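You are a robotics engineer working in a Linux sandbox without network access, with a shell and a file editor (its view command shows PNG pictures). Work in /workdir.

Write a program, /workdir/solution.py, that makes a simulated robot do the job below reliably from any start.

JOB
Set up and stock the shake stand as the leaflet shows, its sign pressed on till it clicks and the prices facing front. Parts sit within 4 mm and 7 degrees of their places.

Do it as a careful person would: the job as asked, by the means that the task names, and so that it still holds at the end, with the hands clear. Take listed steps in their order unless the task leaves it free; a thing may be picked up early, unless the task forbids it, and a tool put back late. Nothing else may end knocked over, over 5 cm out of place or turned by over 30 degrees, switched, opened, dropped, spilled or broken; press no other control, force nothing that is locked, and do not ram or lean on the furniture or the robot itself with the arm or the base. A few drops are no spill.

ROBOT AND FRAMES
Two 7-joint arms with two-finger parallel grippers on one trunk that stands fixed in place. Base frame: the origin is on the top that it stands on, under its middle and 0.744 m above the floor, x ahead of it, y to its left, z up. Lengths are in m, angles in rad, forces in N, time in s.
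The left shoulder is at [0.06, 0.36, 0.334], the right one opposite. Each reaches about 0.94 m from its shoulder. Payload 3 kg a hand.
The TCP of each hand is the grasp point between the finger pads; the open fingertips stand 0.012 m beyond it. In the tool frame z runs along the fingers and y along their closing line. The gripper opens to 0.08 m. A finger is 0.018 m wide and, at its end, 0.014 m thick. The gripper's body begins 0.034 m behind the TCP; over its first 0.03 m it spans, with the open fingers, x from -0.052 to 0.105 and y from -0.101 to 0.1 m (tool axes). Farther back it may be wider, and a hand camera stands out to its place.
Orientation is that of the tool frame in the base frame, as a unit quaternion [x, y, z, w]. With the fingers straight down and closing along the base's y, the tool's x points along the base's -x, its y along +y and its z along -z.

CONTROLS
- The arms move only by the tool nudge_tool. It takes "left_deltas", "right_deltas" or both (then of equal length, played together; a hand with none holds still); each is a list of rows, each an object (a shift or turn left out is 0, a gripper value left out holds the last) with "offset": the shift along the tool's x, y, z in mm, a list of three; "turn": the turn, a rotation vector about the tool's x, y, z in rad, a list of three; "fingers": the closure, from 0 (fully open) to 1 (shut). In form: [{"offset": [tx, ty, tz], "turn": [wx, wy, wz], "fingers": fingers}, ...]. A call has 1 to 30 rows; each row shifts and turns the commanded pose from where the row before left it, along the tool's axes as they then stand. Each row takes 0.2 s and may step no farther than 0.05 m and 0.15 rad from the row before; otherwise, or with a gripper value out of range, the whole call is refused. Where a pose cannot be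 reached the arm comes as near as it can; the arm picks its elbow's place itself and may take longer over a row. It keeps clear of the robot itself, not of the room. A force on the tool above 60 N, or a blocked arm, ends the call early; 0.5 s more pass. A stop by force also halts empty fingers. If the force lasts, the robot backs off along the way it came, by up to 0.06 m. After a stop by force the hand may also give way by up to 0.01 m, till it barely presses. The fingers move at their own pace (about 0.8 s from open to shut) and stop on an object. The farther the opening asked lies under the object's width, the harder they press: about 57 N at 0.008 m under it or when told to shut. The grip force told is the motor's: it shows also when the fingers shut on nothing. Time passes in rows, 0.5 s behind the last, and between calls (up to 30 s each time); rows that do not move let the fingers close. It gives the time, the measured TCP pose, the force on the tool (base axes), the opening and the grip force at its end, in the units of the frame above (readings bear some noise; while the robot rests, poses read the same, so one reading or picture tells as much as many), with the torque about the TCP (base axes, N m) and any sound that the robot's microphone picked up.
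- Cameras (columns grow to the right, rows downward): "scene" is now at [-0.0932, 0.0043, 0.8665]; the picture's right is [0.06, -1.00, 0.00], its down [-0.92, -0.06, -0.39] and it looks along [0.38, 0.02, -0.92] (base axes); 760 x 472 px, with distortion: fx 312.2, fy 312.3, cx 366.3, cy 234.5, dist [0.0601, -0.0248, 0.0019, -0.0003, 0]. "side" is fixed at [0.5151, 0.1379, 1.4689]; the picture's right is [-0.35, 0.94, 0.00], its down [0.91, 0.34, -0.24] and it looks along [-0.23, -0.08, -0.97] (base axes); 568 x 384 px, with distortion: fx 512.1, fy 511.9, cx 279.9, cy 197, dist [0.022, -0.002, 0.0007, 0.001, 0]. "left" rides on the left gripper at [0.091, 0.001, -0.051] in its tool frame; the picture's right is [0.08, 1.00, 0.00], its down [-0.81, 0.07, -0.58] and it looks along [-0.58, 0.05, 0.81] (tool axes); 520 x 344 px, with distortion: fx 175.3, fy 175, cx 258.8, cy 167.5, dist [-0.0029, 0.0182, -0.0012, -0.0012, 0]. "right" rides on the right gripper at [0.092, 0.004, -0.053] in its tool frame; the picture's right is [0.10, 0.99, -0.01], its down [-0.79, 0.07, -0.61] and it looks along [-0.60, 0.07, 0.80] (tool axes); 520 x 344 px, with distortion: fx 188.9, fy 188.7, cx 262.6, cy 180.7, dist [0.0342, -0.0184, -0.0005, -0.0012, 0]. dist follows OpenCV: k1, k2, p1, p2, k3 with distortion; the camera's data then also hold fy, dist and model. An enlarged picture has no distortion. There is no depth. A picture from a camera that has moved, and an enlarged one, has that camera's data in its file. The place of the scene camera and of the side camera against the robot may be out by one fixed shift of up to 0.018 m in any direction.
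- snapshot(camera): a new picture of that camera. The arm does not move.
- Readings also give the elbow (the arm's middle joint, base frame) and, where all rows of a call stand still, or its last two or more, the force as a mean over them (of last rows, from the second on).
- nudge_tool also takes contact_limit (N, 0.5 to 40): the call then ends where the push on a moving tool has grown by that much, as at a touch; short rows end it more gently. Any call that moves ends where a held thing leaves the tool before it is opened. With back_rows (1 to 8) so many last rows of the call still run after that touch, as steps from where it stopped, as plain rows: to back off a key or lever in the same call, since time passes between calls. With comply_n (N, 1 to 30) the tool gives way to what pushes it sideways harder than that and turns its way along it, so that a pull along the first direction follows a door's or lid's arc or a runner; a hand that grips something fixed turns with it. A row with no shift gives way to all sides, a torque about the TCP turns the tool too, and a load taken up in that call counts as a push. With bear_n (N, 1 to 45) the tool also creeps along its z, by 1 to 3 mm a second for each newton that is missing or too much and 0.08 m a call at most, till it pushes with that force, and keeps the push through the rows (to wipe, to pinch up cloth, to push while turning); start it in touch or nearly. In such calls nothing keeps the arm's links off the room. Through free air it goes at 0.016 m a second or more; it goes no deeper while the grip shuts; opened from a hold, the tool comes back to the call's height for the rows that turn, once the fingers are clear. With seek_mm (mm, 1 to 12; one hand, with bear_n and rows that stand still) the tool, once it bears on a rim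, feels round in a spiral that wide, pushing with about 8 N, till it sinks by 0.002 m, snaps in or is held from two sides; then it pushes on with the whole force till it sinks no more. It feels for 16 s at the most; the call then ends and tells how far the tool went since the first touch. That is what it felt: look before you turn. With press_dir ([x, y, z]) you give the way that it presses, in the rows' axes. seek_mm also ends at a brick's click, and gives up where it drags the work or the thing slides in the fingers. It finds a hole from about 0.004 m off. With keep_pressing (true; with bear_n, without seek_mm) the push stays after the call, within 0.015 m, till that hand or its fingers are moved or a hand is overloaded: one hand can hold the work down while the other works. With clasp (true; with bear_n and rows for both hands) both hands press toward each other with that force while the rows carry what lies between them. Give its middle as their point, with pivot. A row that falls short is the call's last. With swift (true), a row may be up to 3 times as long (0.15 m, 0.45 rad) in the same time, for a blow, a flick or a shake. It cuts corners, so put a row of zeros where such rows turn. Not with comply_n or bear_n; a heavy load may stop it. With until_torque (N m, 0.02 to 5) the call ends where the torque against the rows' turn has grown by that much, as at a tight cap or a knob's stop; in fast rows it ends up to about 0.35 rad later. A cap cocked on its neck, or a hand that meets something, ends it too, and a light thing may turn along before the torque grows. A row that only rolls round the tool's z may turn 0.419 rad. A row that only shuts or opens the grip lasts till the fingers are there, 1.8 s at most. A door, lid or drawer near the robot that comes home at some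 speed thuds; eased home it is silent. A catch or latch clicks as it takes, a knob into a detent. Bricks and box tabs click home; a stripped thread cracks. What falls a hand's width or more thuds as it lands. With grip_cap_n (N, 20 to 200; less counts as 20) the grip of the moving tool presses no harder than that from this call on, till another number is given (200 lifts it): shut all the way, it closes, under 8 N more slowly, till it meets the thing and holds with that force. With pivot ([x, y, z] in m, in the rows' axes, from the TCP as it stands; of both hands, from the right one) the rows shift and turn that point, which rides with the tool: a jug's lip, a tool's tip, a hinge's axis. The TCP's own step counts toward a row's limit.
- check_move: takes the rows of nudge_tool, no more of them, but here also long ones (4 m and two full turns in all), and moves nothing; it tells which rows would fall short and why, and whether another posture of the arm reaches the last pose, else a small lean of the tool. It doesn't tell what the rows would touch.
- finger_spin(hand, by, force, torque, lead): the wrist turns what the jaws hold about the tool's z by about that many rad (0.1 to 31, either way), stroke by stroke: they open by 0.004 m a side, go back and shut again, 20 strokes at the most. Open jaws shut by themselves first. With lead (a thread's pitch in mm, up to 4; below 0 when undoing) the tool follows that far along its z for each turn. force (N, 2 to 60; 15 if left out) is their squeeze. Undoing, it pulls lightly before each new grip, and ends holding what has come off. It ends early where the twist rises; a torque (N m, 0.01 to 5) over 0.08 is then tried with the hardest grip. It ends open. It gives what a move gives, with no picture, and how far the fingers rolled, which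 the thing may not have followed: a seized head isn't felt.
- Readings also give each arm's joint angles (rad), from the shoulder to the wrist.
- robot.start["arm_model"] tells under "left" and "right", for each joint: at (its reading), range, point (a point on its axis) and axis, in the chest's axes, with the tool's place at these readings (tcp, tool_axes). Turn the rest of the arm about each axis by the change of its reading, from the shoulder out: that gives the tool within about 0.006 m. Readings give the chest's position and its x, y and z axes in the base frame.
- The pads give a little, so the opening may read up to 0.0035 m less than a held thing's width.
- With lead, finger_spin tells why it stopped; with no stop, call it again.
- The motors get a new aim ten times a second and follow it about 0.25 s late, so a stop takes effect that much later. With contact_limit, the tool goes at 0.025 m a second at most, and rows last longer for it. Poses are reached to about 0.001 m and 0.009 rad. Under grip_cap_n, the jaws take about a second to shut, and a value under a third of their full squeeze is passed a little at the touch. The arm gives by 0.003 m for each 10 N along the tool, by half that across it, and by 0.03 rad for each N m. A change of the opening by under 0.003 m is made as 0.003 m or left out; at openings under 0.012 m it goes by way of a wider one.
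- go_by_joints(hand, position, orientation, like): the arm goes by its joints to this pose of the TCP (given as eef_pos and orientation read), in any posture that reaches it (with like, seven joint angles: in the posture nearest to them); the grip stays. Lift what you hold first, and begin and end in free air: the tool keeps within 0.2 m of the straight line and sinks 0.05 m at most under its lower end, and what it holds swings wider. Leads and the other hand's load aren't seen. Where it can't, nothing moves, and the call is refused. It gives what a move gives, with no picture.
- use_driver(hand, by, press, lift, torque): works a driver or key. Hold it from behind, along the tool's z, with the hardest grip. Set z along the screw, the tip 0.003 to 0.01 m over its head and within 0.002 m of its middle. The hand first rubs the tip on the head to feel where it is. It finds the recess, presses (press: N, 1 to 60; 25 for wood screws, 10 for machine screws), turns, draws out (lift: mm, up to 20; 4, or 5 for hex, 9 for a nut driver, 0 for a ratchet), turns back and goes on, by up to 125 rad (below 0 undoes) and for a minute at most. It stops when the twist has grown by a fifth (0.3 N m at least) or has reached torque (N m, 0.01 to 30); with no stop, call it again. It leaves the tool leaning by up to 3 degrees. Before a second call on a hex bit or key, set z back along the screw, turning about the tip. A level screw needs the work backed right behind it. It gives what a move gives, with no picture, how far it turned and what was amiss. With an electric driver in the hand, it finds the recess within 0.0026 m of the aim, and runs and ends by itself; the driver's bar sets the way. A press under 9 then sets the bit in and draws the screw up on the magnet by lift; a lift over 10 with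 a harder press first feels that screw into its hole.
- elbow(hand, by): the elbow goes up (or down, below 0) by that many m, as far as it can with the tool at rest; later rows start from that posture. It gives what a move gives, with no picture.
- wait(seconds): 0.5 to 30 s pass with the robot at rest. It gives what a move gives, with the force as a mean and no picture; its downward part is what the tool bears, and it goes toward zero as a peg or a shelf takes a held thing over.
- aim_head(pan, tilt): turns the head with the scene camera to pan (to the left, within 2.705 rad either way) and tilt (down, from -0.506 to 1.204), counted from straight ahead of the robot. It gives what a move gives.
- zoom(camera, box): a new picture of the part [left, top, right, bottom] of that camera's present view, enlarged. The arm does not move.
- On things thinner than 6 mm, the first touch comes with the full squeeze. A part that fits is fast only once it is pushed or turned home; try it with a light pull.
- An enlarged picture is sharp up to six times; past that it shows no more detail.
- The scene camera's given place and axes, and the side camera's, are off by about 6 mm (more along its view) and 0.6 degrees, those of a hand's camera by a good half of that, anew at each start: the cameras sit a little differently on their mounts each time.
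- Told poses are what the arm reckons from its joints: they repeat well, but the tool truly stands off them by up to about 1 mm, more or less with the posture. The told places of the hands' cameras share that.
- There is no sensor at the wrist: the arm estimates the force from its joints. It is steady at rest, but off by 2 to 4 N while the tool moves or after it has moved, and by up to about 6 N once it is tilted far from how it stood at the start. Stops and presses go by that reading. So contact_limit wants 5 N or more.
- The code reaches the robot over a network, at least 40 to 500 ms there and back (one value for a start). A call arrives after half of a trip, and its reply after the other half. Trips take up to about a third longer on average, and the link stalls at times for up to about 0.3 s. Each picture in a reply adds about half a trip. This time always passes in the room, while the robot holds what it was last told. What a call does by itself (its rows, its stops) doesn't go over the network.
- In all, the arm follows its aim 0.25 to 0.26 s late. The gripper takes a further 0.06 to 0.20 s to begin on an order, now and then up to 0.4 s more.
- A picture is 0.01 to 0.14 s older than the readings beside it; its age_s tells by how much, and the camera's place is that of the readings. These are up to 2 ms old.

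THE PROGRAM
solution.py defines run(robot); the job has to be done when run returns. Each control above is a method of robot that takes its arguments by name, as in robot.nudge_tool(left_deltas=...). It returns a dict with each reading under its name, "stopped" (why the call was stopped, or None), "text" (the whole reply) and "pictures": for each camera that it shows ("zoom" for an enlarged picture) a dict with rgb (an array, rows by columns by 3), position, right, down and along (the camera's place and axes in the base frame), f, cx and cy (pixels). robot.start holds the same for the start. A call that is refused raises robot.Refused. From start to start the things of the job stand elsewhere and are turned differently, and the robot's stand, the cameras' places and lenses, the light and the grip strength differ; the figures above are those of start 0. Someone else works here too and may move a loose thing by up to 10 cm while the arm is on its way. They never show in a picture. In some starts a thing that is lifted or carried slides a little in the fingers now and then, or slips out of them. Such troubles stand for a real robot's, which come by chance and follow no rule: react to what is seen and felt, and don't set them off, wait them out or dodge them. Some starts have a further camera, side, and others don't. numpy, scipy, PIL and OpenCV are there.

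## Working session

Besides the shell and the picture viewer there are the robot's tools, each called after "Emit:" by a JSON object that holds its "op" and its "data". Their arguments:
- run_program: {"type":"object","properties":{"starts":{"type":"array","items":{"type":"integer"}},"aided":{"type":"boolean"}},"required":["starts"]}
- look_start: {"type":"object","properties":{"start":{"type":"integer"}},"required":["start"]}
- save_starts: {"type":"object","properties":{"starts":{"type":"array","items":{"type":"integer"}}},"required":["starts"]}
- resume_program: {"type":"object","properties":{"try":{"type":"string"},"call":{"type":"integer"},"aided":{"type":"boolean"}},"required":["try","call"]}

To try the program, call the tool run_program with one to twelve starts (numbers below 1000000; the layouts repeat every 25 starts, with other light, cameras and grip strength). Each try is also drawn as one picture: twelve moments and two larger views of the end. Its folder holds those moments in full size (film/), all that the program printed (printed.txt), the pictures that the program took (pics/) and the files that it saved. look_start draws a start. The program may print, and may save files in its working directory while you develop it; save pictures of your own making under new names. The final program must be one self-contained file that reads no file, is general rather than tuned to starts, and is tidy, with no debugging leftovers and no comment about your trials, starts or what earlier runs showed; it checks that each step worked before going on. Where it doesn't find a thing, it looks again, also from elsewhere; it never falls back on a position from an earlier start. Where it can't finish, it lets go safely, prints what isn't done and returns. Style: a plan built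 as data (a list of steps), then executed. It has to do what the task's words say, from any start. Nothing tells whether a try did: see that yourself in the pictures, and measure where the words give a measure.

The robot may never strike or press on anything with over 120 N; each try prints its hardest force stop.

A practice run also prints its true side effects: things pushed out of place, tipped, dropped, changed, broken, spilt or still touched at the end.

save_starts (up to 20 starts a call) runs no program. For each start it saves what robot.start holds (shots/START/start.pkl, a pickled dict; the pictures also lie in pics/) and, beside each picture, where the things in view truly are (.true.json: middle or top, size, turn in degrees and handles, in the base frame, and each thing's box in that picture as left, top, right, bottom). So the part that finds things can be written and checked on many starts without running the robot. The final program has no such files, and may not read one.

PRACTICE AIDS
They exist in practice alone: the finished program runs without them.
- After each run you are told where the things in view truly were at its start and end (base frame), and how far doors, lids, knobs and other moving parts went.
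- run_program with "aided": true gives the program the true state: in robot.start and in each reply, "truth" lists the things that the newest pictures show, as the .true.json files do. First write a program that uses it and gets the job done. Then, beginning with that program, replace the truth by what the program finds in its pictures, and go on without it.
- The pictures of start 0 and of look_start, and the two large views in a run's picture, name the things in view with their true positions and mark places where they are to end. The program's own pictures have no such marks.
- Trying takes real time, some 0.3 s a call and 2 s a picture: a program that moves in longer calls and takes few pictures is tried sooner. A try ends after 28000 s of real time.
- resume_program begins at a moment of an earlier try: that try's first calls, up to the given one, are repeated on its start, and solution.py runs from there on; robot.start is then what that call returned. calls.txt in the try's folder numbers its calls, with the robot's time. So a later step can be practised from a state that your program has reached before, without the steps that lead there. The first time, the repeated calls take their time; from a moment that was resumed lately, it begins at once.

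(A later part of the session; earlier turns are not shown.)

```bash
cd /workdir; cat src/70_grasps.py src/75_stand.py src/45_things.py
```

```text
# ---------------------------------------------------------------------------
# Choosing how to take a part from where it is to where it goes
# ---------------------------------------------------------------------------

HAND_GAP = 0.0025
STRADDLE = 0.04


@dataclass
class Grip:
    """The tool's pose in the part's frame, the width that it holds, and the openings to take and to let go."""
    pose: np.ndarray
    width: float
    opening: float
    release: float
    cost: float


@dataclass
class Hold:
    """A family of grips from above, in mm and degrees.

    It has the width held, the spare opening to take and to let go, the pads' depths under the top
    and their places on it, the hand's turns about the upright and its tilts about the closing line.
    """
    kind: str
    width: float
    spare: tuple
    depths: tuple
    xs: tuple = (0,)
    ys: tuple = (0,)
    turns: tuple = (0,)
    tilts: range = range(-50, 51, 10)
    cost_of_offset: float = 0.0


HOLDS = (Hold("base", 5.2, (17, 17), (18,), (-91.3, 91.3), (0, -30, 30), (90, -90), range(-40, 41, 20)),
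         Hold("base", 21, (17, 17), (18,), (0, -35, 35, -70, 70), (68.2,), (0, 180), range(-40, 41, 20)),
         Hold("panel", 3, (20, 24), (22, 13), (0, -25, 25, -60, 60), cost_of_offset=1 / 30),
         Hold("sign", 4, (20, 24), (22, 13), (0, -25, 25, -50, 50, -75, 75), cost_of_offset=1 / 30),
         Hold("divider", 3, (17, 11), (22, 13), (0, -20, 20, -40, 40), cost_of_offset=1 / 80),
         Hold("ticket", 46, (10, 4), (13, 6), turns=(90, -90), tilts=range(-70, 71, 5)),
         Hold("bottle", 34, (22, 8), (7,)))


@cache
def grips_of(kind, scale):
    """The ways to hold a part, best first."""
    own, grips = Obstacles(Thing(kind, np.eye(4)).solids(scale)), []
    for hold in (hold for hold in HOLDS if hold.kind == kind):
        for depth, x, y, about, tilt in itertools.product(hold.depths, hold.xs, hold.ys, hold.turns, hold.tilts):
            place = (np.array([x, y, SHAPES[kind].height]) * scale - depth * UP) * MM
            pose = (shift(*place) @ turn(z=np.radians(about)) @ FINGERS_DOWN @ turn(y=np.radians(tilt))
                    @ shift(z=-0.007 if kind == "ticket" else -0.003))
            if (own.distance(apply(pose, HAND_BALLS[:, :3])) - HAND_BALLS[:, 3]).min() > HAND_GAP:
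                cost = (tilt / 45) ** 2 + abs(x) * hold.cost_of_offset + (hold.depths[0] - depth) / 10
                grips.append(Grip(pose, *(hold.width * scale + np.array([0, *hold.spare])) * MM, cost))
    return sorted(grips, key=lambda grip: grip.cost)


@dataclass
class Approach:
    """A way in to a part's pose: the part's turn, offsets from there outward, and the posture at the outer end."""
    cost: float = np.inf
    turn: np.ndarray = None
    offsets: np.ndarray = None
    joints: np.ndarray = None

    def __bool__(self):
        return self.joints is not None


def best_approach(space, spot, turns, grip, opening, near=None, least_gap=HAND_GAP):
    """The best way to a spot over the part's like turns: from straight above, else slanting toward the shoulder.

    While the fingers straddle the part, the way does not slant along their closing line.
    """
    best, corners = Approach(), spot.corners
    inner = np.concatenate([np.linspace(a, b, 3, endpoint=False) for a, b in zip([np.zeros(3), *corners], corners)])
    outward = unit((spot.pose[:3, 3] - space.arm.shoulder) * [1, 1, 0])
    rises = np.arange(0, 0.18, 0.015)
    straddling = np.minimum(rises, max(STRADDLE - corners[-1, 2], 0))
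    for own_turn in turns:
        tool = spot.pose @ own_turn @ grip.pose
        if space.finger_gap(tool[None], opening)[0] < least_gap or not len(joints := space.postures(tool)):
            continue
        aside = np.outer(rises, outward) - np.outer(straddling, outward @ tool[:3, 1] * tool[:3, 1])
        for slant in (0.0, 0.7, 1.6):
            offsets = np.concatenate([inner, corners[-1] + np.outer(rises, UP) + slant * aside])
            poses = np.array([shift(*offset) @ tool for offset in offsets])
            loaded = space.hand_gap(poses)
            top = np.argmax((loaded > TRAVEL_GAP) & (offsets[:, 2] >= max(corners[-1, 2], 0.055)))
            gap = space.finger_gap(poses[:top + 1], opening).min()
            if not top or gap < least_gap or (slant and loaded[len(inner):top + 1].min() < 0):
                continue
            cost, outer = space.best_posture(poses[[*range(0, top, 3), top]], near, joints)
            cost += max(0.0, 1 - gap / 0.008) + 0.2 * slant
            if cost < best.cost:
                best = Approach(cost, own_turn, np.array([*corners, *offsets[len(inner) + 1:top + 1]]), outer)
            if cost < 1.5 or top == len(inner):
                break
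    return best


@dataclass
class Move:
    """One hand's way to take a part and to set it on a spot."""
    cost: float = np.inf
    hand: str = None
    part: Thing = None
    grip: Grip = None
    taking: Approach = None
    spot: Spot = None

    def __bool__(self):
        return self.hand is not None


def working_space(scene, hand, part, grip):
    """The room for handling a part with the other arm parked. Fingers may brush a ticket, which gives way."""
    solids = scene.room() + scene.solids(scene.every("ticket") if part.kind == "ticket" else [part])
    return Space(scene.rig, hand, solids, part.solids(scene.scale, inverse(grip.pose)), PARKED)


def within_reach(scene, part, spot, cost):
    """Whether a hand can hold a part on a spot at less than that cost."""
    return any(best_approach(working_space(scene, hand, part, grip), spot, part.shape.symmetries(), grip,
                             grip.release).cost < cost - grip.cost
               for grip in grips_of(part.kind, scene.scale) if grip.cost < cost for hand in HANDS)


def best_move(scene, part, source, spot, most=np.inf):
    """The best move of a part from one spot to another. A move like one that was tried before counts as harder."""
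    best, turns = Move(most), part.shape.symmetries()
    for grip, hand in itertools.product(grips_of(part.kind, scene.scale), HANDS):
        if grip.cost + 1.0 > best.cost:
            break
        space = working_space(scene, hand, part, grip)
        doubt = 1.5 ** sum(hand == used and gap_between(grip.pose, pose)[1] < 0.3 for used, pose in part.tried)
        setting = best_approach(space, spot, turns, grip, grip.release)
        if grip.cost + doubt * setting.cost < best.cost:
            taking = best_approach(space, source, turns, grip, grip.opening, setting.joints)
            if (cost := grip.cost + doubt * (setting.cost + taking.cost)) < best.cost:
                best = Move(cost, hand, part, grip, taking, spot)
    return best


def as_it_stands(part):
    """The spot that a part is on, at the very pose that it has."""
    spot = part.spot or Spot(part.pose)
    return replace(spot, offset=spot.offset @ inverse(spot.pose) @ part.pose)


def best_drag(scene, part, step):
    """The best move that drags a part by a step. Held near the line that its middle follows, it turns least."""
    best = Move(12)
    for grip, hand in itertools.product(grips_of(part.kind, scene.scale), HANDS):
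        cost = grip.cost + (np.cross(step @ part.pose[:3, :3], grip.pose[:3, 3])[2] / 0.002) ** 2
        if cost + 1.0 > best.cost:
            continue
        space = Space(scene.rig, hand, scene.room() + scene.solids([part]), (), PARKED)
        if taking := best_approach(space, Spot(part.pose), part.shape.symmetries(), grip, grip.opening):
            move = Move(cost + taking.cost, hand, part, grip, taking, Spot(shift(*step) @ part.pose))
            poses = drag_poses(move)
            move.cost += space.best_posture(poses, None, taking.joints[None])[0]
            if move.cost < best.cost and space.finger_gap(poses, grip.opening).min() > HAND_GAP:
                best = move
    if not best:
        raise NoWay(f"no hand can drag the {part.stack[0].kind}")
    return best


def drag_poses(move):
    """The tool's poses on its way down to a part, along the table with it and up again."""
    step, offsets = (move.spot.pose - move.part.pose)[:3, 3], move.taking.offsets
    tool = move.part.pose @ move.taking.turn @ move.grip.pose
    return np.array([shift(*offset) @ tool for offset in (*offsets[::-1], *np.linspace(0, step, 7), *offsets + step)])


def resting_spots(scene, part, keep_clear=()):
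    """Free spots where a part can be set down, to be taken again in another way: in the rack, then on the table."""
    slots = [(x, y, yaw) for kind, x, y, yaw in RACK_SLOTS if kind == part.kind]
    if part.kind == "ticket":
        slots = itertools.product((-66, 0, 66), [SIGN_SLOT], (0, 180))
    others = [other.pose for other in scene.every(part.kind) if other is not part]
    for x, y, yaw in slots:
        spot = scene.spot(scene.the("rack"), (x, y, RACK_FLOOR), turn(z=np.radians(yaw)), OUT_OF_RACK)
        if all(gap_between(spot.pose, pose)[0] > 0.03 for pose in others):
            yield spot
    places = grid(np.linspace(0.16, 0.54, 20), np.linspace(-0.38, 0.3, 35), [scene.table])
    room = np.minimum.reduce([Obstacles(scene.furniture + scene.solids([part])).distance(places),
                              scene.rig.trunk.distance(places) - 0.05,
                              *[Obstacles(keep_clear).distance(places + z * UP) + 0.02 for z in (0, 0.06, 0.12)]])
    while part.kind in ("bottle", "ticket") and room.max() > 0.065:
        place = places[np.argmax(np.minimum(room, 0.11) - 0.05 * np.linalg.norm(places - part.pose[:3, 3], axis=1))]
        room[np.linalg.norm(places - place, axis=1) < 0.12] = 0
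        for quarters in range(4 if part.kind == "ticket" else 1):
            yield Spot(shift(*place) @ turn(z=quarters * np.pi / 2))


def next_move(scene, parts, spot):
    """The best move that brings one of the parts to the spot, or else to where it can be taken there from."""
    best = min((best_move(scene, part, as_it_stands(part), spot) for part in parts), key=lambda move: move.cost)
    for part in parts if best.cost > 8 else ():
        for rest in resting_spots(scene, part):
            if best_move(scene, part, rest, spot, min(best.cost - 3, 6)):
                if move := best_move(scene, part, as_it_stands(part), rest, best.cost - 3):
                    return move
    if not best:
        raise NoWay(f"no hand can take the {parts[0].kind} to its place")
    return best


# ---------------------------------------------------------------------------
# The places in the stand
# ---------------------------------------------------------------------------

QUARTER_TURN = turn(z=np.pi / 2)


@dataclass(eq=False)
class Seat:
    """A part's place in the stand: on what, where (mm), the way out, its cap in the drawing and how it is turned.

    The part is let go at the release pose, counted from its place.
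    """
    name: str
    kind: str
    support: str
    place: tuple
    way_out: tuple
    drawn: tuple = None
    turn: np.ndarray = field(default_factory=shift)
    release: np.ndarray = field(default_factory=shift)

    def spot(self, scene):
        return scene.spot(scene.the(self.support), self.place, self.turn @ self.release, self.way_out)

    def parts(self, scene):
        """The part that is in this seat, or else the loose ones that are meant for it."""
        parts = scene.every(self.kind)
        return ([part for part in parts if part.seat == self.name]
                or [part for part in parts if not part.seat and part.flavour == scene.stock.get(self.drawn)])

    def settle(self, scene, part):
        """Takes a part to sit in this seat."""
        part.spot = scene.spot(scene.the(self.support), self.place, self.turn, self.way_out)
        part.pose, part.seat = part.spot.pose, self.name


def stand_seats():
    """The parts' places, in the order of the leaflet."""
    sides = ("left", "middle", "right")
    seats = [Seat("back panel", "panel", "base", (0, PANEL_SLOT, FLOOR), ((0, 0, 38),)),
             Seat("sign", "sign", "panel", (0, 0, 150 - CLIP_DEPTH), ((0, 0, 14), (0, 0, 34), (0, -28, 70)))]
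    seats += [Seat(f"{side} divider", "divider", "base", (x, TRAY_MIDDLE, FLOOR),
                   ((0, 0, 38), (0, 0, 52), (0, -28, 92)), turn=QUARTER_TURN)
              for side, x in (("left", -30), ("right", 30))]
    seats += [Seat(f"{row} {sides[lane]} bottle", "bottle", "base", (x, y, FLOOR),
                   ((0, 0, 38), (0, -24, 82)), (row, lane))
              for row, y in ROWS.items() for lane, x in enumerate(LANES)]
    seats += [Seat(f"{sides[1 + out]} ticket", "ticket", "base", (LANES[1 + out], TICKET_SLOT, FLOOR),
                   ((0, 0, 13), (3.5 * out, 0, 15), (3.5 * out, 0, 24), (3.5 * out, -5, 64)), ("front", 1 + out),
                   release=shift(0.3 * MM * out, 0, (1 + 1.5 * abs(out)) * MM) @ turn(y=0.045 * out))
              for out in (0, -1, 1)]
    return seats


def miss_of(scene, part):
    """How far a seated part's middle is from its place, and how far the part is turned from it."""
    middle = shift(z=part.shape.height / 2 * scene.scale * MM)
    return gap_between(part.spot.ideal @ middle, part.pose @ middle)


# ---------------------------------------------------------------------------
# The things of the job, in mm at their nominal size. Each has its origin in
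# the middle of its underside, its width along x and its front toward -y.
# ---------------------------------------------------------------------------

FLOOR = 14.4
LANES = (-60.0, 0.0, 60.0)
ROWS = {"back": 30.6, "front": -23.4}
PANEL_SLOT = 71.55
TICKET_SLOT = -71.3
TRAY_MIDDLE = 3.6
CLIP_DEPTH = 10.0
RACK_FLOOR = 6.0
HALF_TURN = turn(z=np.pi)

# The leaflet's sheet (x to the right, y up the page), its drawing from above, and the caps in that.
SHEET = shift(0, -0.0975, 0.006) @ turn(x=np.radians(60))
DRAWING = ((60, 142), (11, 79.5))
DRAWN_LANES = (75.5, 100.7, 126)
DRAWN_ROWS = {"back": 56.5, "front": 35}


@dataclass
class Shape:
    solids: list
    edges: np.ndarray
    height: float
    turns: int = 1
    flanks: tuple = ()

    def symmetries(self):
        return [turn(z=2 * np.pi * k / self.turns) for k in range(self.turns)]

    def edges_seen_from(self, eye):
        """The edges, with the outlines of round flanks as an eye in the shape's frame sees them."""
        edges = [self.edges]
        for (radius, low, high), side in itertools.product(self.flanks, (-1, 1)):
            angle = np.arctan2(eye[1], eye[0]) + side * np.arccos(min(1.0, radius * MM / np.hypot(*eye[:2])))
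            foot = radius * np.cos(angle), radius * np.sin(angle)
            edges.append(outline((*foot, low), (*foot, high)))
        return np.concatenate(edges)


def plate_edges(x, y, low, high, corner=0.0):
    """The edges of an upright plate of half width x and half thickness y, with rounded top corners."""
    arc = [(x - corner * (1 - np.cos(a)), high - corner * (1 - np.sin(a)))
           for a in np.linspace(0, np.pi / 2, 5 if corner else 1)]
    rim = [(x, low), *arc, *[(-u, v) for u, v in arc[::-1]], (-x, low)]
    edges = [outline(*[(u, side, v) for u, v in rim], closed=True) for side in (-y, y)]
    edges += [outline((u, -0.8 * y, v), (u, 0.8 * y, v), piece=y / 2) for u, v in rim if v == low or not corner]
    return np.concatenate(edges)


def ring(radius, z):
    angles = np.linspace(0, 2 * np.pi, 28, endpoint=False)
    return outline(*[(radius * np.cos(a), radius * np.sin(a), z) for a in angles], closed=True)


def base_edges():
    edges = [outline((-93.9, -50.5, 48), (-93.9, 78.6, 48), (93.9, 78.6, 48), (93.9, -50.5, 48)),
             outline((-88.7, -50.5, 48), (-88.7, 57.7, 48), (88.7, 57.7, 48), (88.7, -50.5, 48)),
             outline((-93.9, -61.3, 26), (-93.9, -80.3, 26), (93.9, -80.3, 26), (93.9, -61.3, 26)),
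             rectangle((-93.9, 93.9), (-61.3, -50.5), 40), rectangle((-88.7, 88.7), (-50.5, 57.7), FLOOR)]
    edges += [outline((x, 78.6, FLOOR), (x, 78.6, 48)) for x in (-93.9, 93.9)]
    edges += [rectangle((x - 25.1, x + 25.1), (-75.3, -67.3), 26) for x in LANES]
    return np.concatenate(edges)


def rack_edges():
    edges = [rectangle((-150, 150), (-72, 72), z) for z in (0, 18)]
    return np.concatenate(edges + [outline((x, y, 0), (x, y, 18)) for x in (-150, 150) for y in (-72, 72)])


SHAPES = {
    "base": Shape([box((-100, 100), (-83, 83), (0, FLOOR)), box((-93.9, 93.9), (57.7, 78.6), (0, 48)),
                   box((-93.9, 93.9), (-61.3, -50.5), (0, 40)), box((-93.9, 93.9), (-80.3, -60), (0, 26)),
                   box((-93.9, -88.7), (-50.5, 70), (0, 48)), box((88.7, 93.9), (-50.5, 70), (0, 48))],
                  base_edges(), 48),
    "rack": Shape([box((-150, 150), (-72, 72), (0, 18))], rack_edges(), 18, 2),
    "panel": Shape([box((-88, 88), (-1.5, 1.5), (0, 150))], plate_edges(88, 1.5, 0, 150), 150, 2),
    "sign": Shape([box((-92, 92), (-5, 5), (0, 15)), box((-92, 92), (-2, 2), (0, 58))],
                  np.concatenate([plate_edges(92, 2, 15, 58), plate_edges(92, 5, 0, 15)]), 58, 2),
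    "divider": Shape([box((-60, 60), (-1.5, 1.5), (0, 58))], plate_edges(60, 1.5, 0, 58, 13), 58, 2),
    "ticket": Shape([box((-23, 23), (-2, 2), (0, 42))], plate_edges(23, 2, 0, 42), 42),
    "bottle": Shape([drum(25, (0, 90)), drum(21, (0, 100)), drum(17, (0, 124))], ring(17, 124), 124, 12,
                    flanks=((25, 8, 80), (17, 109, 123))),
    "leaflet": Shape([box((-210, 210), (0, 297), (-150, -0.5)).placed(SHEET)],
                     apply(SHEET, np.concatenate([rectangle((-210, 210), (0, 297), 0, 20), rectangle(*DRAWING, 0)])),
                     265),
}


@dataclass
class Spot:
    """A place on a support or on the table. The way out (mm) has its first corner just over the place's mouth."""
    offset: np.ndarray
    support: object = None
    way_out: tuple = ((0, 0, 15),)

    @property
    def pose(self):
        return self.support.pose @ self.offset if self.support else self.offset

    @property
    def ideal(self):
        """The pose that the spot has when its support stands just right."""
        return self.support.spot.ideal @ self.offset if self.clips else self.pose

    @property
    def clips(self):
        return bool(self.support) and self.support.kind == "panel"

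    @property
    def corners(self):
        return apply(turn(z=yaw_of(self.support.pose) if self.support else 0), self.way_out) * MM


@dataclass(eq=False)
class Thing:
    kind: str
    pose: np.ndarray
    spot: Spot = None
    origin: Spot = None
    flavour: int = None
    seat: str = None
    clicked: bool = False
    tried: tuple = ()

    @property
    def shape(self):
        return SHAPES[self.kind]

    @property
    def support(self):
        return self.spot and self.spot.support

    @property
    def stack(self):
        """The thing and all that is under it, from the table up."""
        return [*self.support.stack, self] if self.support else [self]

    def solids(self, scale, pose=None):
        return [solid.placed(self.pose if pose is None else pose, scale) for solid in self.shape.solids]


def assembly(things, scale):
    """One shape for things that move together, in the frame of the first."""
    solids, edges = [], []
    for thing in things:
        own = inverse(things[0].pose) @ thing.pose
        own[:3, 3] /= scale
        solids += [solid.placed(own) for solid in thing.shape.solids]
        edges.append(apply(own, thing.shape.edges))
    return Shape(solids, np.concatenate(edges), things[0].shape.height, flanks=things[0].shape.flanks)
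```

```bash
cd /workdir; cat src/65_scene.py src/67_survey.py
```

```text
# ---------------------------------------------------------------------------
# What is known of the table, and looking at it
# ---------------------------------------------------------------------------

LOOK_TILT = 0.35
OBLIQUE = (30, 65, 115, 150, -30, -65, -115, -150)
EVERYWHERE = (-2000, 2000)
WALL = box((-5, 2000), EVERYWHERE, EVERYWHERE)


def direction(azimuth, elevation):
    azimuth, elevation = np.radians([azimuth, elevation])
    return np.array([np.cos(azimuth) * np.cos(elevation), np.sin(azimuth) * np.cos(elevation), np.sin(elevation)])


def directions(azimuths, elevations, pose=np.eye(4)):
    """Ways to look from, in degrees; the azimuths count from the pose's x axis."""
    heading = np.degrees(yaw_of(pose))
    return [direction(heading + azimuth, elevation) for elevation in elevations for azimuth in azimuths]


def good_first(choices, cost):
    """Of choices that begin with their cost: those under that cost as they come, then the others, best first."""
    others = []
    for choice in choices:
        if choice[0] < cost:
            yield choice
        else:
            others.append(choice)
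    yield from sorted(others, key=lambda choice: choice[0])


class Scene:
    """The things found so far, the cameras that look at them and the arms' ways between them."""

    def __init__(self, rig):
        self.rig = rig
        self.scale, self.table = 1.0, -0.005
        self.things = []
        self.held = {}
        self.stock = {}
        self.furniture = [WALL.placed(shift(0.6))]
        self.unexplored = [box(EVERYWHERE, EVERYWHERE, (-100, 300))]
        self.mounts = {hand: np.eye(4) for hand in HANDS}
        self.viewfinders = {hand: View(hand, rig.call("snapshot", camera=hand)["pictures"][hand], np.eye(4))
                            for hand in HANDS}
        self.brackets = {hand: inverse(rig.pose(hand)) @ self.viewfinders[hand].told for hand in HANDS}

    def imagined(self, *without):
        """A copy in which the things can be moved in thought; some kinds of them may be left out."""
        scene = copy(self)
        scene.things = deepcopy([thing for thing in self.things if thing.kind not in without])
        return scene

    def every(self, kind):
        return [thing for thing in self.things if thing.kind == kind]

    def the(self, kind):
        return self.every(kind)[0]

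    def spot(self, support, place, own_turn, way_out):
        """A spot on a support, given in the mm of that thing's shape."""
        return Spot(shift(*np.multiply(place, self.scale * MM)) @ own_turn, support, way_out)

    def resting_on(self, support):
        """The things that a support carries, also by way of each other."""
        direct = [thing for thing in self.things if thing.support is support]
        return direct + [higher for thing in direct for higher in self.resting_on(thing)]

    def correct(self, thing, pose):
        """Takes a thing to be at another pose, with all that it carries."""
        change = pose @ inverse(thing.pose)
        for part in [thing, *self.resting_on(thing)]:
            part.pose = change @ part.pose
        for hand, (part, grip) in self.held.items():
            if part is thing:
                self.held[hand] = part, replace(grip, pose=inverse(pose) @ self.rig.pose(hand))

    def follow_hands(self):
        for hand, (part, grip) in self.held.items():
            part.pose = self.rig.pose(hand) @ inverse(grip.pose)

    def points(self, *things):
        self.follow_hands()
        return np.concatenate([solid.points(0.04) for thing in things for solid in thing.solids(self.scale)])

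    def solids(self, without=()):
        self.follow_hands()
        return [solid for thing in self.things if thing not in without for solid in thing.solids(self.scale)]

    def room(self):
        """The table, the furniture, and whatever may stand behind the robot or beside the job's things."""
        ys = self.points(*self.things)[:, 1] / MM if self.things else np.array(EVERYWHERE)
        sides = (max(ys.max(), 250) + 130, 3000), (-3000, min(ys.min(), -350) - 130)
        return [box(EVERYWHERE, EVERYWHERE, (-100, self.table / MM)), *self.furniture, *self.unexplored,
                box((-2000, -370), EVERYWHERE, EVERYWHERE), *[box((100, 2000), side, (0, 220)) for side in sides]]

    def space(self, hand, other_joints=None):
        part, grip = self.held.get(hand, (None, None))
        load = part.solids(self.scale, inverse(grip.pose)) if part else ()
        return Space(self.rig, hand, self.room() + self.solids([part]), load, other_joints)

    def is_at(self, hand, joints):
        return np.abs(self.rig.joints(hand) - joints).max() < 0.05

    def travel(self, hand, joints):
        """Takes an arm to a posture by a free way. If it strays, a new way is sought; if it sticks, it backs out."""
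        for _ in range(4):
            space, start = self.space(hand), self.rig.joints(hand)
            route = [] if self.is_at(hand, joints) else space.path(start, joints)
            if route is not None and all(self.rig.swing(hand, posture) for posture in route[1:]):
                return
            here, back = (self.rig.pose(hand) @ shift(z=z) for z in (0, -0.04))
            if self.is_at(hand, start) and space.hand_gap(back)[0] > min(space.hand_gap(here)[0], TRAVEL_GAP):
                self.rig.glide(hand, back, contact_limit=12)
        raise NoWay(f"the {hand} arm has no free way")

    def clear_for(self, hand):
        """Parks the other arm, unless it holds something."""
        if other_hand(hand) not in self.held:
            self.travel(other_hand(hand), PARKED)

    def covers(self, camera):
        """The parts of the robot that may stand in a camera's way."""
        solids = trunk_solids(self.rig.arms.values())
        for hand, arm in self.rig.arms.items():
            parts = HAND_SOLIDS + finger_solids(self.rig.opening(hand))
            if hand != camera:
                parts = parts + CAMERA_SOLIDS
            solids += [part.grown(2 * MM).placed(self.rig.pose(hand)) for part in parts]
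            balls = zip(Arm.balls(arm.frames(self.rig.joints(hand)))[0], LINK_BALLS)
            solids += [Solid(shift(*middle), np.full(3, ball[4] * MM), True) for middle, ball in balls
                       if hand != camera or ball[0] < 5]
        return solids

    def picture(self, hand, points=None, margin=0.012):
        """A new view from a hand's camera: the whole picture, or one enlarged to the points."""
        if points is None:
            picture = self.rig.call("snapshot", camera=hand)["pictures"][hand]
        else:
            finder = self.viewfinders[hand]
            finder.pose = self.rig.pose(hand) @ self.brackets[hand] @ self.mounts[hand]
            pixels = finder.project(points)
            pad = margin * finder.focal[0] / np.linalg.norm(points - finder.eye, axis=1).mean()
            low, high = np.clip([pixels.min(axis=0) - pad, pixels.max(axis=0) + pad], 0, finder.size)
            half = finder.size / 2 * np.clip(((high - low) / finder.size).max(), 1 / 6, 1)
            middle = np.clip((low + high) / 2, half, finder.size - half)
            corners = np.concatenate([middle - half, middle + half]).tolist()
            picture = self.rig.call("zoom", camera=hand, box=corners)["pictures"]["zoom"]
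        return View(hand, picture, self.mounts[hand], self.covers(hand))

    def viewpoints(self, hand, points, ways, distance, hiding=(), rolls=8):
        """Postures from which the hand's camera sees the points: (cost, joints, camera pose), best first."""
        other = other_hand(hand)
        space, found = self.space(hand, None if other in self.held else PARKED), []
        middle = (points.min(axis=0) + points.max(axis=0)) / 2
        holder = [solid.placed(self.rig.pose(other)) for solid in HAND_SOLIDS + CAMERA_SOLIDS if other in self.held]
        in_the_way = Obstacles([*hiding, *holder, *trunk_solids(self.rig.arms.values())])
        for way in ways:
            hidden = in_the_way.hide(middle + distance * way - 0.015 * UP, points, 0.5 * MM).mean()
            if hidden > 0.8:
                continue
            eye = (shift(*middle) @ turn(z=np.arctan2(way[1], way[0])) @ turn(y=np.arccos(way[2]))
                   @ shift(z=distance) @ FINGERS_DOWN)
            for roll in np.linspace(0, 2 * np.pi, rolls, endpoint=False):
                tool = eye @ turn(z=roll) @ turn(y=LOOK_TILT) @ shift(*-self.brackets[hand][:3, 3])
                if space.hand_gap(tool)[0] > TRAVEL_GAP:
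                    cost, joints = space.best_posture([tool], self.rig.joints(hand), space.postures(tool))
                    if joints is not None:
                        found.append((cost + 6 * hidden, joints, tool @ self.brackets[hand]))
        return sorted(found, key=lambda viewpoint: viewpoint[0])

    def stand_at(self, hand, joints):
        """Brings an arm to rest in a posture, with the other out of its way and empty fingers out of the view."""
        self.clear_for(hand)
        if hand not in self.held and self.rig.opening(hand) < 0.07:
            self.rig.set_opening(hand, FULL_OPENING)
        if not self.is_at(hand, joints):
            self.travel(hand, joints)
            self.rig.call("wait", seconds=0.5)

    def view_from(self, hand, joints, points=None, margin=0.012):
        self.stand_at(hand, joints)
        return self.picture(hand, points, margin)

    def look_at(self, points, ways, distance=0.25, hiding=(), margin=0.012):
        """Takes a free hand's camera to where it sees the points from one of the ways."""
        hands = sorted((hand for hand in HANDS if hand not in self.held), key=lambda hand: (
            np.linalg.norm(points.mean(axis=0) - self.rig.arms[hand].shoulder) + 0.2 * self.is_at(hand, PARKED)))
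        choices = ((cost + 4 * farther, hand, joints) for farther, hand in itertools.product((0.0, 0.1, 0.2), hands)
                   for cost, joints, _ in self.viewpoints(hand, points, ways, distance + farther, hiding)[:2])
        for _, hand, joints in good_first(choices, 3.5):
            with suppress(NoWay):
                return self.view_from(hand, joints, points, margin)
        raise NoWay("the cameras find no place to look from")

    def measure(self, thing, views, spreads, least=0.6, firmness=0.3):
        """Fits a thing's pose to the views; tells whether it is there. Only the base is fitted without its load."""
        load = [thing] if thing.kind == "base" else [thing, *self.resting_on(thing)]
        solids = self.solids(load)
        found = fit(views, assembly(load, self.scale), thing.pose, self.scale, spreads, solids)
        there = found.share >= least and found.firmness >= firmness
        if there:
            self.correct(thing, found.pose)
        return there


# ---------------------------------------------------------------------------
# Finding the things of the job, and reading the leaflet
# ---------------------------------------------------------------------------

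POSTS = (("right", 0.28, -0.45), ("right", 0.32, -0.12), ("left", 0.28, 0.4), ("left", 0.32, 0.08))
POST_SHIFTS = ((0.0, 0.0), (0.07, -0.09), (-0.06, 0.09))

# The slots of the rack: what stands in each, where, and how it is turned.
SIGN_SLOT = 5
RACK_SLOTS = (("panel", 0, 55, 0), ("sign", 0, SIGN_SLOT, 0), ("divider", -135, 0, 90), ("divider", 135, 0, 90),
              ("ticket", -75, -55, 0), ("ticket", 0, -55, 0), ("ticket", 75, -55, 0))
OUT_OF_RACK = ((0, 0, 15),)

# How loosely each kind of part stands where it was last seen or put.
PLAY = {"panel": spread(1.2, 0.8, 0.3, 2, 0, 0.3), "sign": spread(1.2, 0.5, 0.3, 0.2, 0, 0.2),
        "divider": spread(1.2, 0.7, 0.3, 0.4, 0, 0.4), "ticket": spread(1.2, 0.9, 0.3, 0.2, 0, 1),
        "bottle": spread(3, 3, 0.2), "base": spread(1, 1, yaw=0.4), "rack": spread(1.5, 1.5, yaw=0.5, size=0.003)}
UNSEEN = shift(0.3, 0, -1)
PRICE_FIELD = MM * grid(np.linspace(-18, 18, 37), [0], np.linspace(15, 37, 12)).reshape(37, 12, 3)


def likest(colours, wanted):
    """Pairs each colour with one of the wanted ones, so that they agree best in all; gives the indices."""
    differences = (np.array(colours)[:, None] - np.array(wanted)) @ (np.eye(3) - 0.2)
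    return linear_sum_assignment((differences ** 2).sum(axis=2))[1]


class Survey:
    """Looks over the whole table from above and finds things in those views."""

    def __init__(self, scene):
        self.scene = scene
        self.views = []
        self.size_spread = 0.05
        self.leaflet = None
        self.lane_colours = []

    def look_over(self, dx, dy):
        for hand, x, y in POSTS:
            viewpoints = self.scene.viewpoints(hand, np.array([[x + dx, y + dy, 0]]), [UP], 0.52, rolls=1)
            for _, joints, _ in viewpoints:
                with suppress(NoWay):
                    self.views.append(self.scene.view_from(hand, joints))

    def seek(self, name, finder, *arguments):
        """Runs a finder on the views, and on more views from elsewhere for as long as it fails."""
        for number, post_shift in enumerate(POST_SHIFTS):
            if number or not self.views:
                self.look_over(*post_shift)
            with suppress(NoWay):
                if finder(*arguments):
                    return
        raise Missing(f"cannot find {name}")

    def hunt(self, kind, count, without=(), area=WORK_AREA):
        scene = self.scene
        for view in self.views:
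            view.pose = view.told @ scene.mounts[view.camera]
        known = [solid.grown(4 * MM) for solid in scene.solids(without)]
        return hunt(self.views, kind, scene.table, scene.scale, known + scene.furniture[1:], count, area)

    def find_leaflet(self):
        """Finds the leaflet and the wall behind it, and marks where other things seem to stand."""
        scene, shape = self.scene, SHAPES["leaflet"]
        del scene.furniture[1:]
        found = max((fit(self.views, shape, pose, size, spread(8, 8, 3, 0, 0, 2, 0.04))
                     for _, pose, size in self.hunt("leaflet", 7, area=FAR_SIDE)), key=lambda found: found.share)
        if found.share < 0.65:
            return False
        self.leaflet = moved(found.pose, found.scale, np.zeros(7)) @ SHEET
        easel = shape.solids[0].placed(found.pose, found.scale).grown(5 * MM)
        scene.furniture = [WALL.placed(self.wall_behind(found.pose[:3, 3], easel)), easel]
        scene.unexplored = [box((-160, 160), (-80, 80), (0, 170)).placed(self.hunt("rack", 2)[0][1])]
        scene.unexplored += [drum(30, (0, 135)).placed(pose) for _, pose, _ in self.hunt("bottle", 14)]
        return True

    def wall_behind(self, place, easel):
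        """The pose of the wall's foot: the clearest line on the table close behind the leaflet's place."""
        xs, ys, steps = np.arange(-0.1, 0.35, 0.004), np.arange(-0.7, 1.2, 0.02), 0
        ground = place + grid(xs, ys, [0]).reshape(len(xs), len(ys), 3)
        for view in self.views:
            shades = np.log(cv2.GaussianBlur(view.colours(ground), (3, 3), 0) + 8)
            shown = view.shows(ground.reshape(-1, 3), [easel]).reshape(ground.shape[:2])
            steps += np.minimum(np.linalg.norm(shades[4:] - shades[:-4], axis=2), 0.6) * shown[4:] * shown[:-4]
        lines = itertools.product(np.arange(0.1, 0.135, 0.004), np.arange(-0.14, 0.141, 0.005))
        behind, slant = max(lines, key=lambda line: steps[np.searchsorted(xs[2:], line[0] - line[1] * ys),
                                                          np.arange(len(ys))].sum())
        return shift(*place) @ shift(behind) @ turn(z=slant)

    def find_support(self, support):
        """Finds the base or the rack with all that it carries, for the first time or near where it last stood."""
        seen, load = support.pose is not UNSEEN, [support, *self.scene.resting_on(support)]
        area = support.pose[:2, 3:] + [-0.15, 0.15] if seen else WORK_AREA
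        return ((seen and self.locate(support, support.pose))
                or any(self.locate(support, pose) for _, pose, _ in self.hunt(support.kind, 2, load, area)))

    def locate(self, support, pose):
        """Looks whether a support stands close to a pose, either way round, and measures it there."""
        scene = self.scene
        load = [support, *scene.resting_on(support)]
        shape, hiding = assembly(load, scene.scale), scene.solids(load)
        points = apply(pose, np.concatenate([shape.edges[:, 0], apply(HALF_TURN, shape.edges[:, 0])]))
        view = scene.look_at(points, directions(range(0, 360, 60), [75]), 0.35, hiding, 0.03)
        fits = [self.fit_support(view, shape, start, hiding) for start in (pose, pose @ HALF_TURN)]
        fits += [self.fit_support(view, shape, found.pose @ HALF_TURN, hiding) for found in fits]
        best = max(fits, key=lambda found: found.share)
        if best.share < 0.68 or best.firmness < 0.55:
            return False
        scene.correct(support, shift(*best.pose[:2, 3], scene.table) @ turn(z=yaw_of(best.pose)))
        for panel in set(load) & set(scene.every("panel")):
            scene.measure(panel, [view], PLAY["panel"])
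        return True

    def fit_support(self, view, shape, pose, hiding):
        found, size = Fit(pose, self.scene.scale), self.size_spread
        for spreads in (spread(10, 8, yaw=3, size=size), spread(2, 2, 0, 8 * size, 8 * size, 1, size / 3)):
            found = fit([view], shape, found.pose, found.scale, spreads, hiding)
        return found

    def unlike_views(self, hand, thing):
        """Views of a thing from near and far, each from a side and at a slant unlike the others."""
        scene, used = self.scene, []
        points, hiding = scene.points(thing), scene.solids([thing]) + scene.unexplored

        def merit(viewpoint):
            cost, _, camera = viewpoint
            return min((0.5 * gap_between(camera, other)[1] + 2 * np.linalg.norm(camera[2, :3] - other[2, :3])
                        + np.linalg.norm(camera[:3, 2] - other[:3, 2]) for other in used), default=0) - 0.25 * cost

        for distance, count in ((0.21, 3), (0.36, 5)):
            viewpoints = scene.viewpoints(hand, points, directions(range(0, 360, 60), (50, 68)), distance, hiding)
            viewpoints = viewpoints[:max(6, sum(cost < 1.6 for cost, _, _ in viewpoints))]
            while viewpoints and len(used) < count:
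                viewpoints.sort(key=merit)
                _, joints, camera = viewpoints.pop()
                with suppress(NoWay):
                    view = scene.view_from(hand, joints, points)
                    used.append(camera)
                    yield view

    def calibrate(self):
        """Learns the cameras' mounts, the table's height and the parts' size from views of the base."""
        scene, matches = self.scene, []
        base = scene.the("base")
        for hand in sorted(HANDS, key=lambda name: scene.is_at(name, PARKED)):
            fits = [self.fit_support(view, base.shape, base.pose, scene.unexplored)
                    for view in self.unlike_views(hand, base)]
            fits = [found for found in fits if found.share > 0.7]
            if len(fits) < 3:
                raise Trouble(f"the {hand} camera cannot make out the base")
            matches += [found.matches[0] for found in fits]
        base.pose, scene.scale, scene.mounts = calibrate(matches, base.pose, scene.scale, scene.mounts)
        scene.table, self.size_spread = base.pose[2, 3], 0.004

    def find_base(self):
        self.scene.things = [Thing("base", UNSEEN)]
        self.seek("the base", self.find_support, self.scene.the("base"))

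    def find_rack(self):
        scene, rack = self.scene, Thing("rack", UNSEEN)
        scene.things = [scene.the("base"), rack]
        for kind, x, y, yaw in RACK_SLOTS:
            spot = scene.spot(rack, (x, y, RACK_FLOOR), turn(z=np.radians(yaw)), OUT_OF_RACK)
            scene.things.append(Thing(kind, spot.pose, spot))
        self.seek("the rack", self.find_support, rack)

    def find_bottles(self):
        """Finds all the bottles that are not in the stand, and their flavours."""
        scene, shape, found = self.scene, SHAPES["bottle"], []
        loose = [bottle for bottle in scene.every("bottle") if bottle.spot and not bottle.support]
        flavours = [bottle.flavour for bottle in loose] if scene.every("bottle") else list(scene.stock.values())
        hiding = scene.solids(loose)
        for likeness, pose, _ in self.hunt("bottle", len(flavours) + 6, loose):
            bottle = fit(self.views, shape, pose, scene.scale, spread(4, 4, 0.5), hiding)
            if bottle.share > 0.62 and all(gap_between(bottle.pose, other)[0] > 0.04 for _, other in found):
                found.append((likeness + bottle.share, bottle.pose))
                hiding += Thing("bottle", bottle.pose).solids(scene.scale)
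        if len(found) < len(flavours):
            return False
        poses = [pose for _, pose in sorted(found, key=lambda place: -place[0])[:len(flavours)]]
        bottles = [Thing("bottle", pose, Spot(pose)) for pose in poses]
        scene.things = [thing for thing in scene.things if thing not in loose] + bottles
        scene.unexplored = []
        if bottles:
            self.name_flavours(bottles, [self.cap_colour(bottle) for bottle in bottles], flavours)
        return True

    def cap_colour(self, bottle):
        points = apply(bottle.pose, ring(9, 124)[:, 0] * self.scene.scale)
        seen = [(log_colour(view, points, self.scene.solids([bottle])), bare_table(view)) for view in self.views]
        return np.median([cap - table for cap, table in seen if cap is not None] or [np.zeros(3)], axis=0)

    def name_flavours(self, parts, colours, flavours):
        for part, index in zip(parts, likest(colours, [self.lane_colours[flavour] for flavour in flavours])):
            part.flavour = flavours[index]

    def read_leaflet(self):
        """Reads from the drawing which flavour goes where; a flavour is the number of the lane that it heads."""
        scene, sheet = self.scene, self.leaflet
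        size = np.linalg.norm(sheet[:3, 0])
        pose, drawing = sheet @ np.diag([1 / size] * 3 + [1]), Shape([], rectangle(*DRAWING, 0, 4), 0)
        for elevations in ((55, 65), (80,), (45,)):
            view = scene.look_at(apply(sheet, drawing.edges[:, 0]), directions((-125, -90, -55), elevations, pose),
                                 0.28, scene.solids(), 0.03)
            found = fit([view], drawing, pose, size, spread(6, 6, yaw=1, size=0.01), scene.solids())
            page = moved(found.pose, found.scale, np.zeros(7))
            caps = {(row, lane): log_colour(view, apply(page @ shift(x * MM, y * MM), ring(3, 0)[:, 0]), scene.solids())
                    for row, y in DRAWN_ROWS.items() for lane, x in enumerate(DRAWN_LANES)}
            if found.share > 0.6 and all(colour is not None for colour in caps.values()):
                self.lane_colours = [caps["front", lane] for lane in range(len(LANES))]
                scene.stock = {place: int(likest([colour], self.lane_colours)[0]) for place, colour in caps.items()}
                return
        raise Trouble("cannot read the leaflet's drawing")

    def read_tickets(self):
        """Learns each ticket's flavour, and turns its frame so that the price is on its front."""
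        scene, colours = self.scene, {}
        tickets = scene.every("ticket")
        faces = np.concatenate([apply(ticket.pose, scene.scale * PRICE_FIELD[::6, ::3]) for ticket in tickets])
        for azimuths, elevations in (((-90, -70, -110), (35, 50, 62)), ((-60, -120), (40, 55)), ((-90,), (25, 68))):
            ways = directions([*azimuths, *np.negative(azimuths)], elevations, tickets[0].pose)
            with suppress(NoWay):
                hand = scene.look_at(faces.reshape(-1, 3), ways, 0.22, scene.solids(tickets)).camera
                for ticket in tickets:
                    if colours.get(ticket) is None:
                        colours[ticket] = self.read_ticket(ticket, scene.picture(hand, scene.points(ticket)))
                if all(colour is not None for colour in colours.values()):
                    return self.name_flavours(tickets, list(colours.values()), range(len(LANES)))
        raise Missing("cannot read all the tickets")

    def read_ticket(self, ticket, view):
        """The colour of the face that the view shows, or None. A blank face is the ticket's back."""
        scene = self.scene
        if not scene.measure(ticket, [view], PLAY["ticket"]):
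            return None
        side = np.sign(apply(inverse(ticket.pose), view.eye)[1])
        face = apply(ticket.pose @ shift(y=2 * MM * side), scene.scale * PRICE_FIELD)
        if view.shows(face.reshape(-1, 3), scene.solids([ticket])).mean() < 0.9:
            return None
        colours = cv2.GaussianBlur(view.colours(face), (3, 3), 0) + 8
        shades = np.log(colours.mean(axis=2))
        if (np.abs(shades[2:] - shades[:-2]).mean() > 0.04) == (side > 0):
            ticket.pose = ticket.pose @ HALF_TURN
            ticket.spot = replace(ticket.spot, offset=ticket.spot.offset @ HALF_TURN)
        return np.log(np.median(colours, axis=(0, 1)))

    def look_again(self):
        """Finds the base, the rack and the loose bottles anew."""
        self.views = []
        if self.scene.every("bottle"):
            for kind in ("base", "rack"):
                self.seek(f"the {kind}", self.find_support, self.scene.the(kind))
            self.seek("the bottles", self.find_bottles)
```

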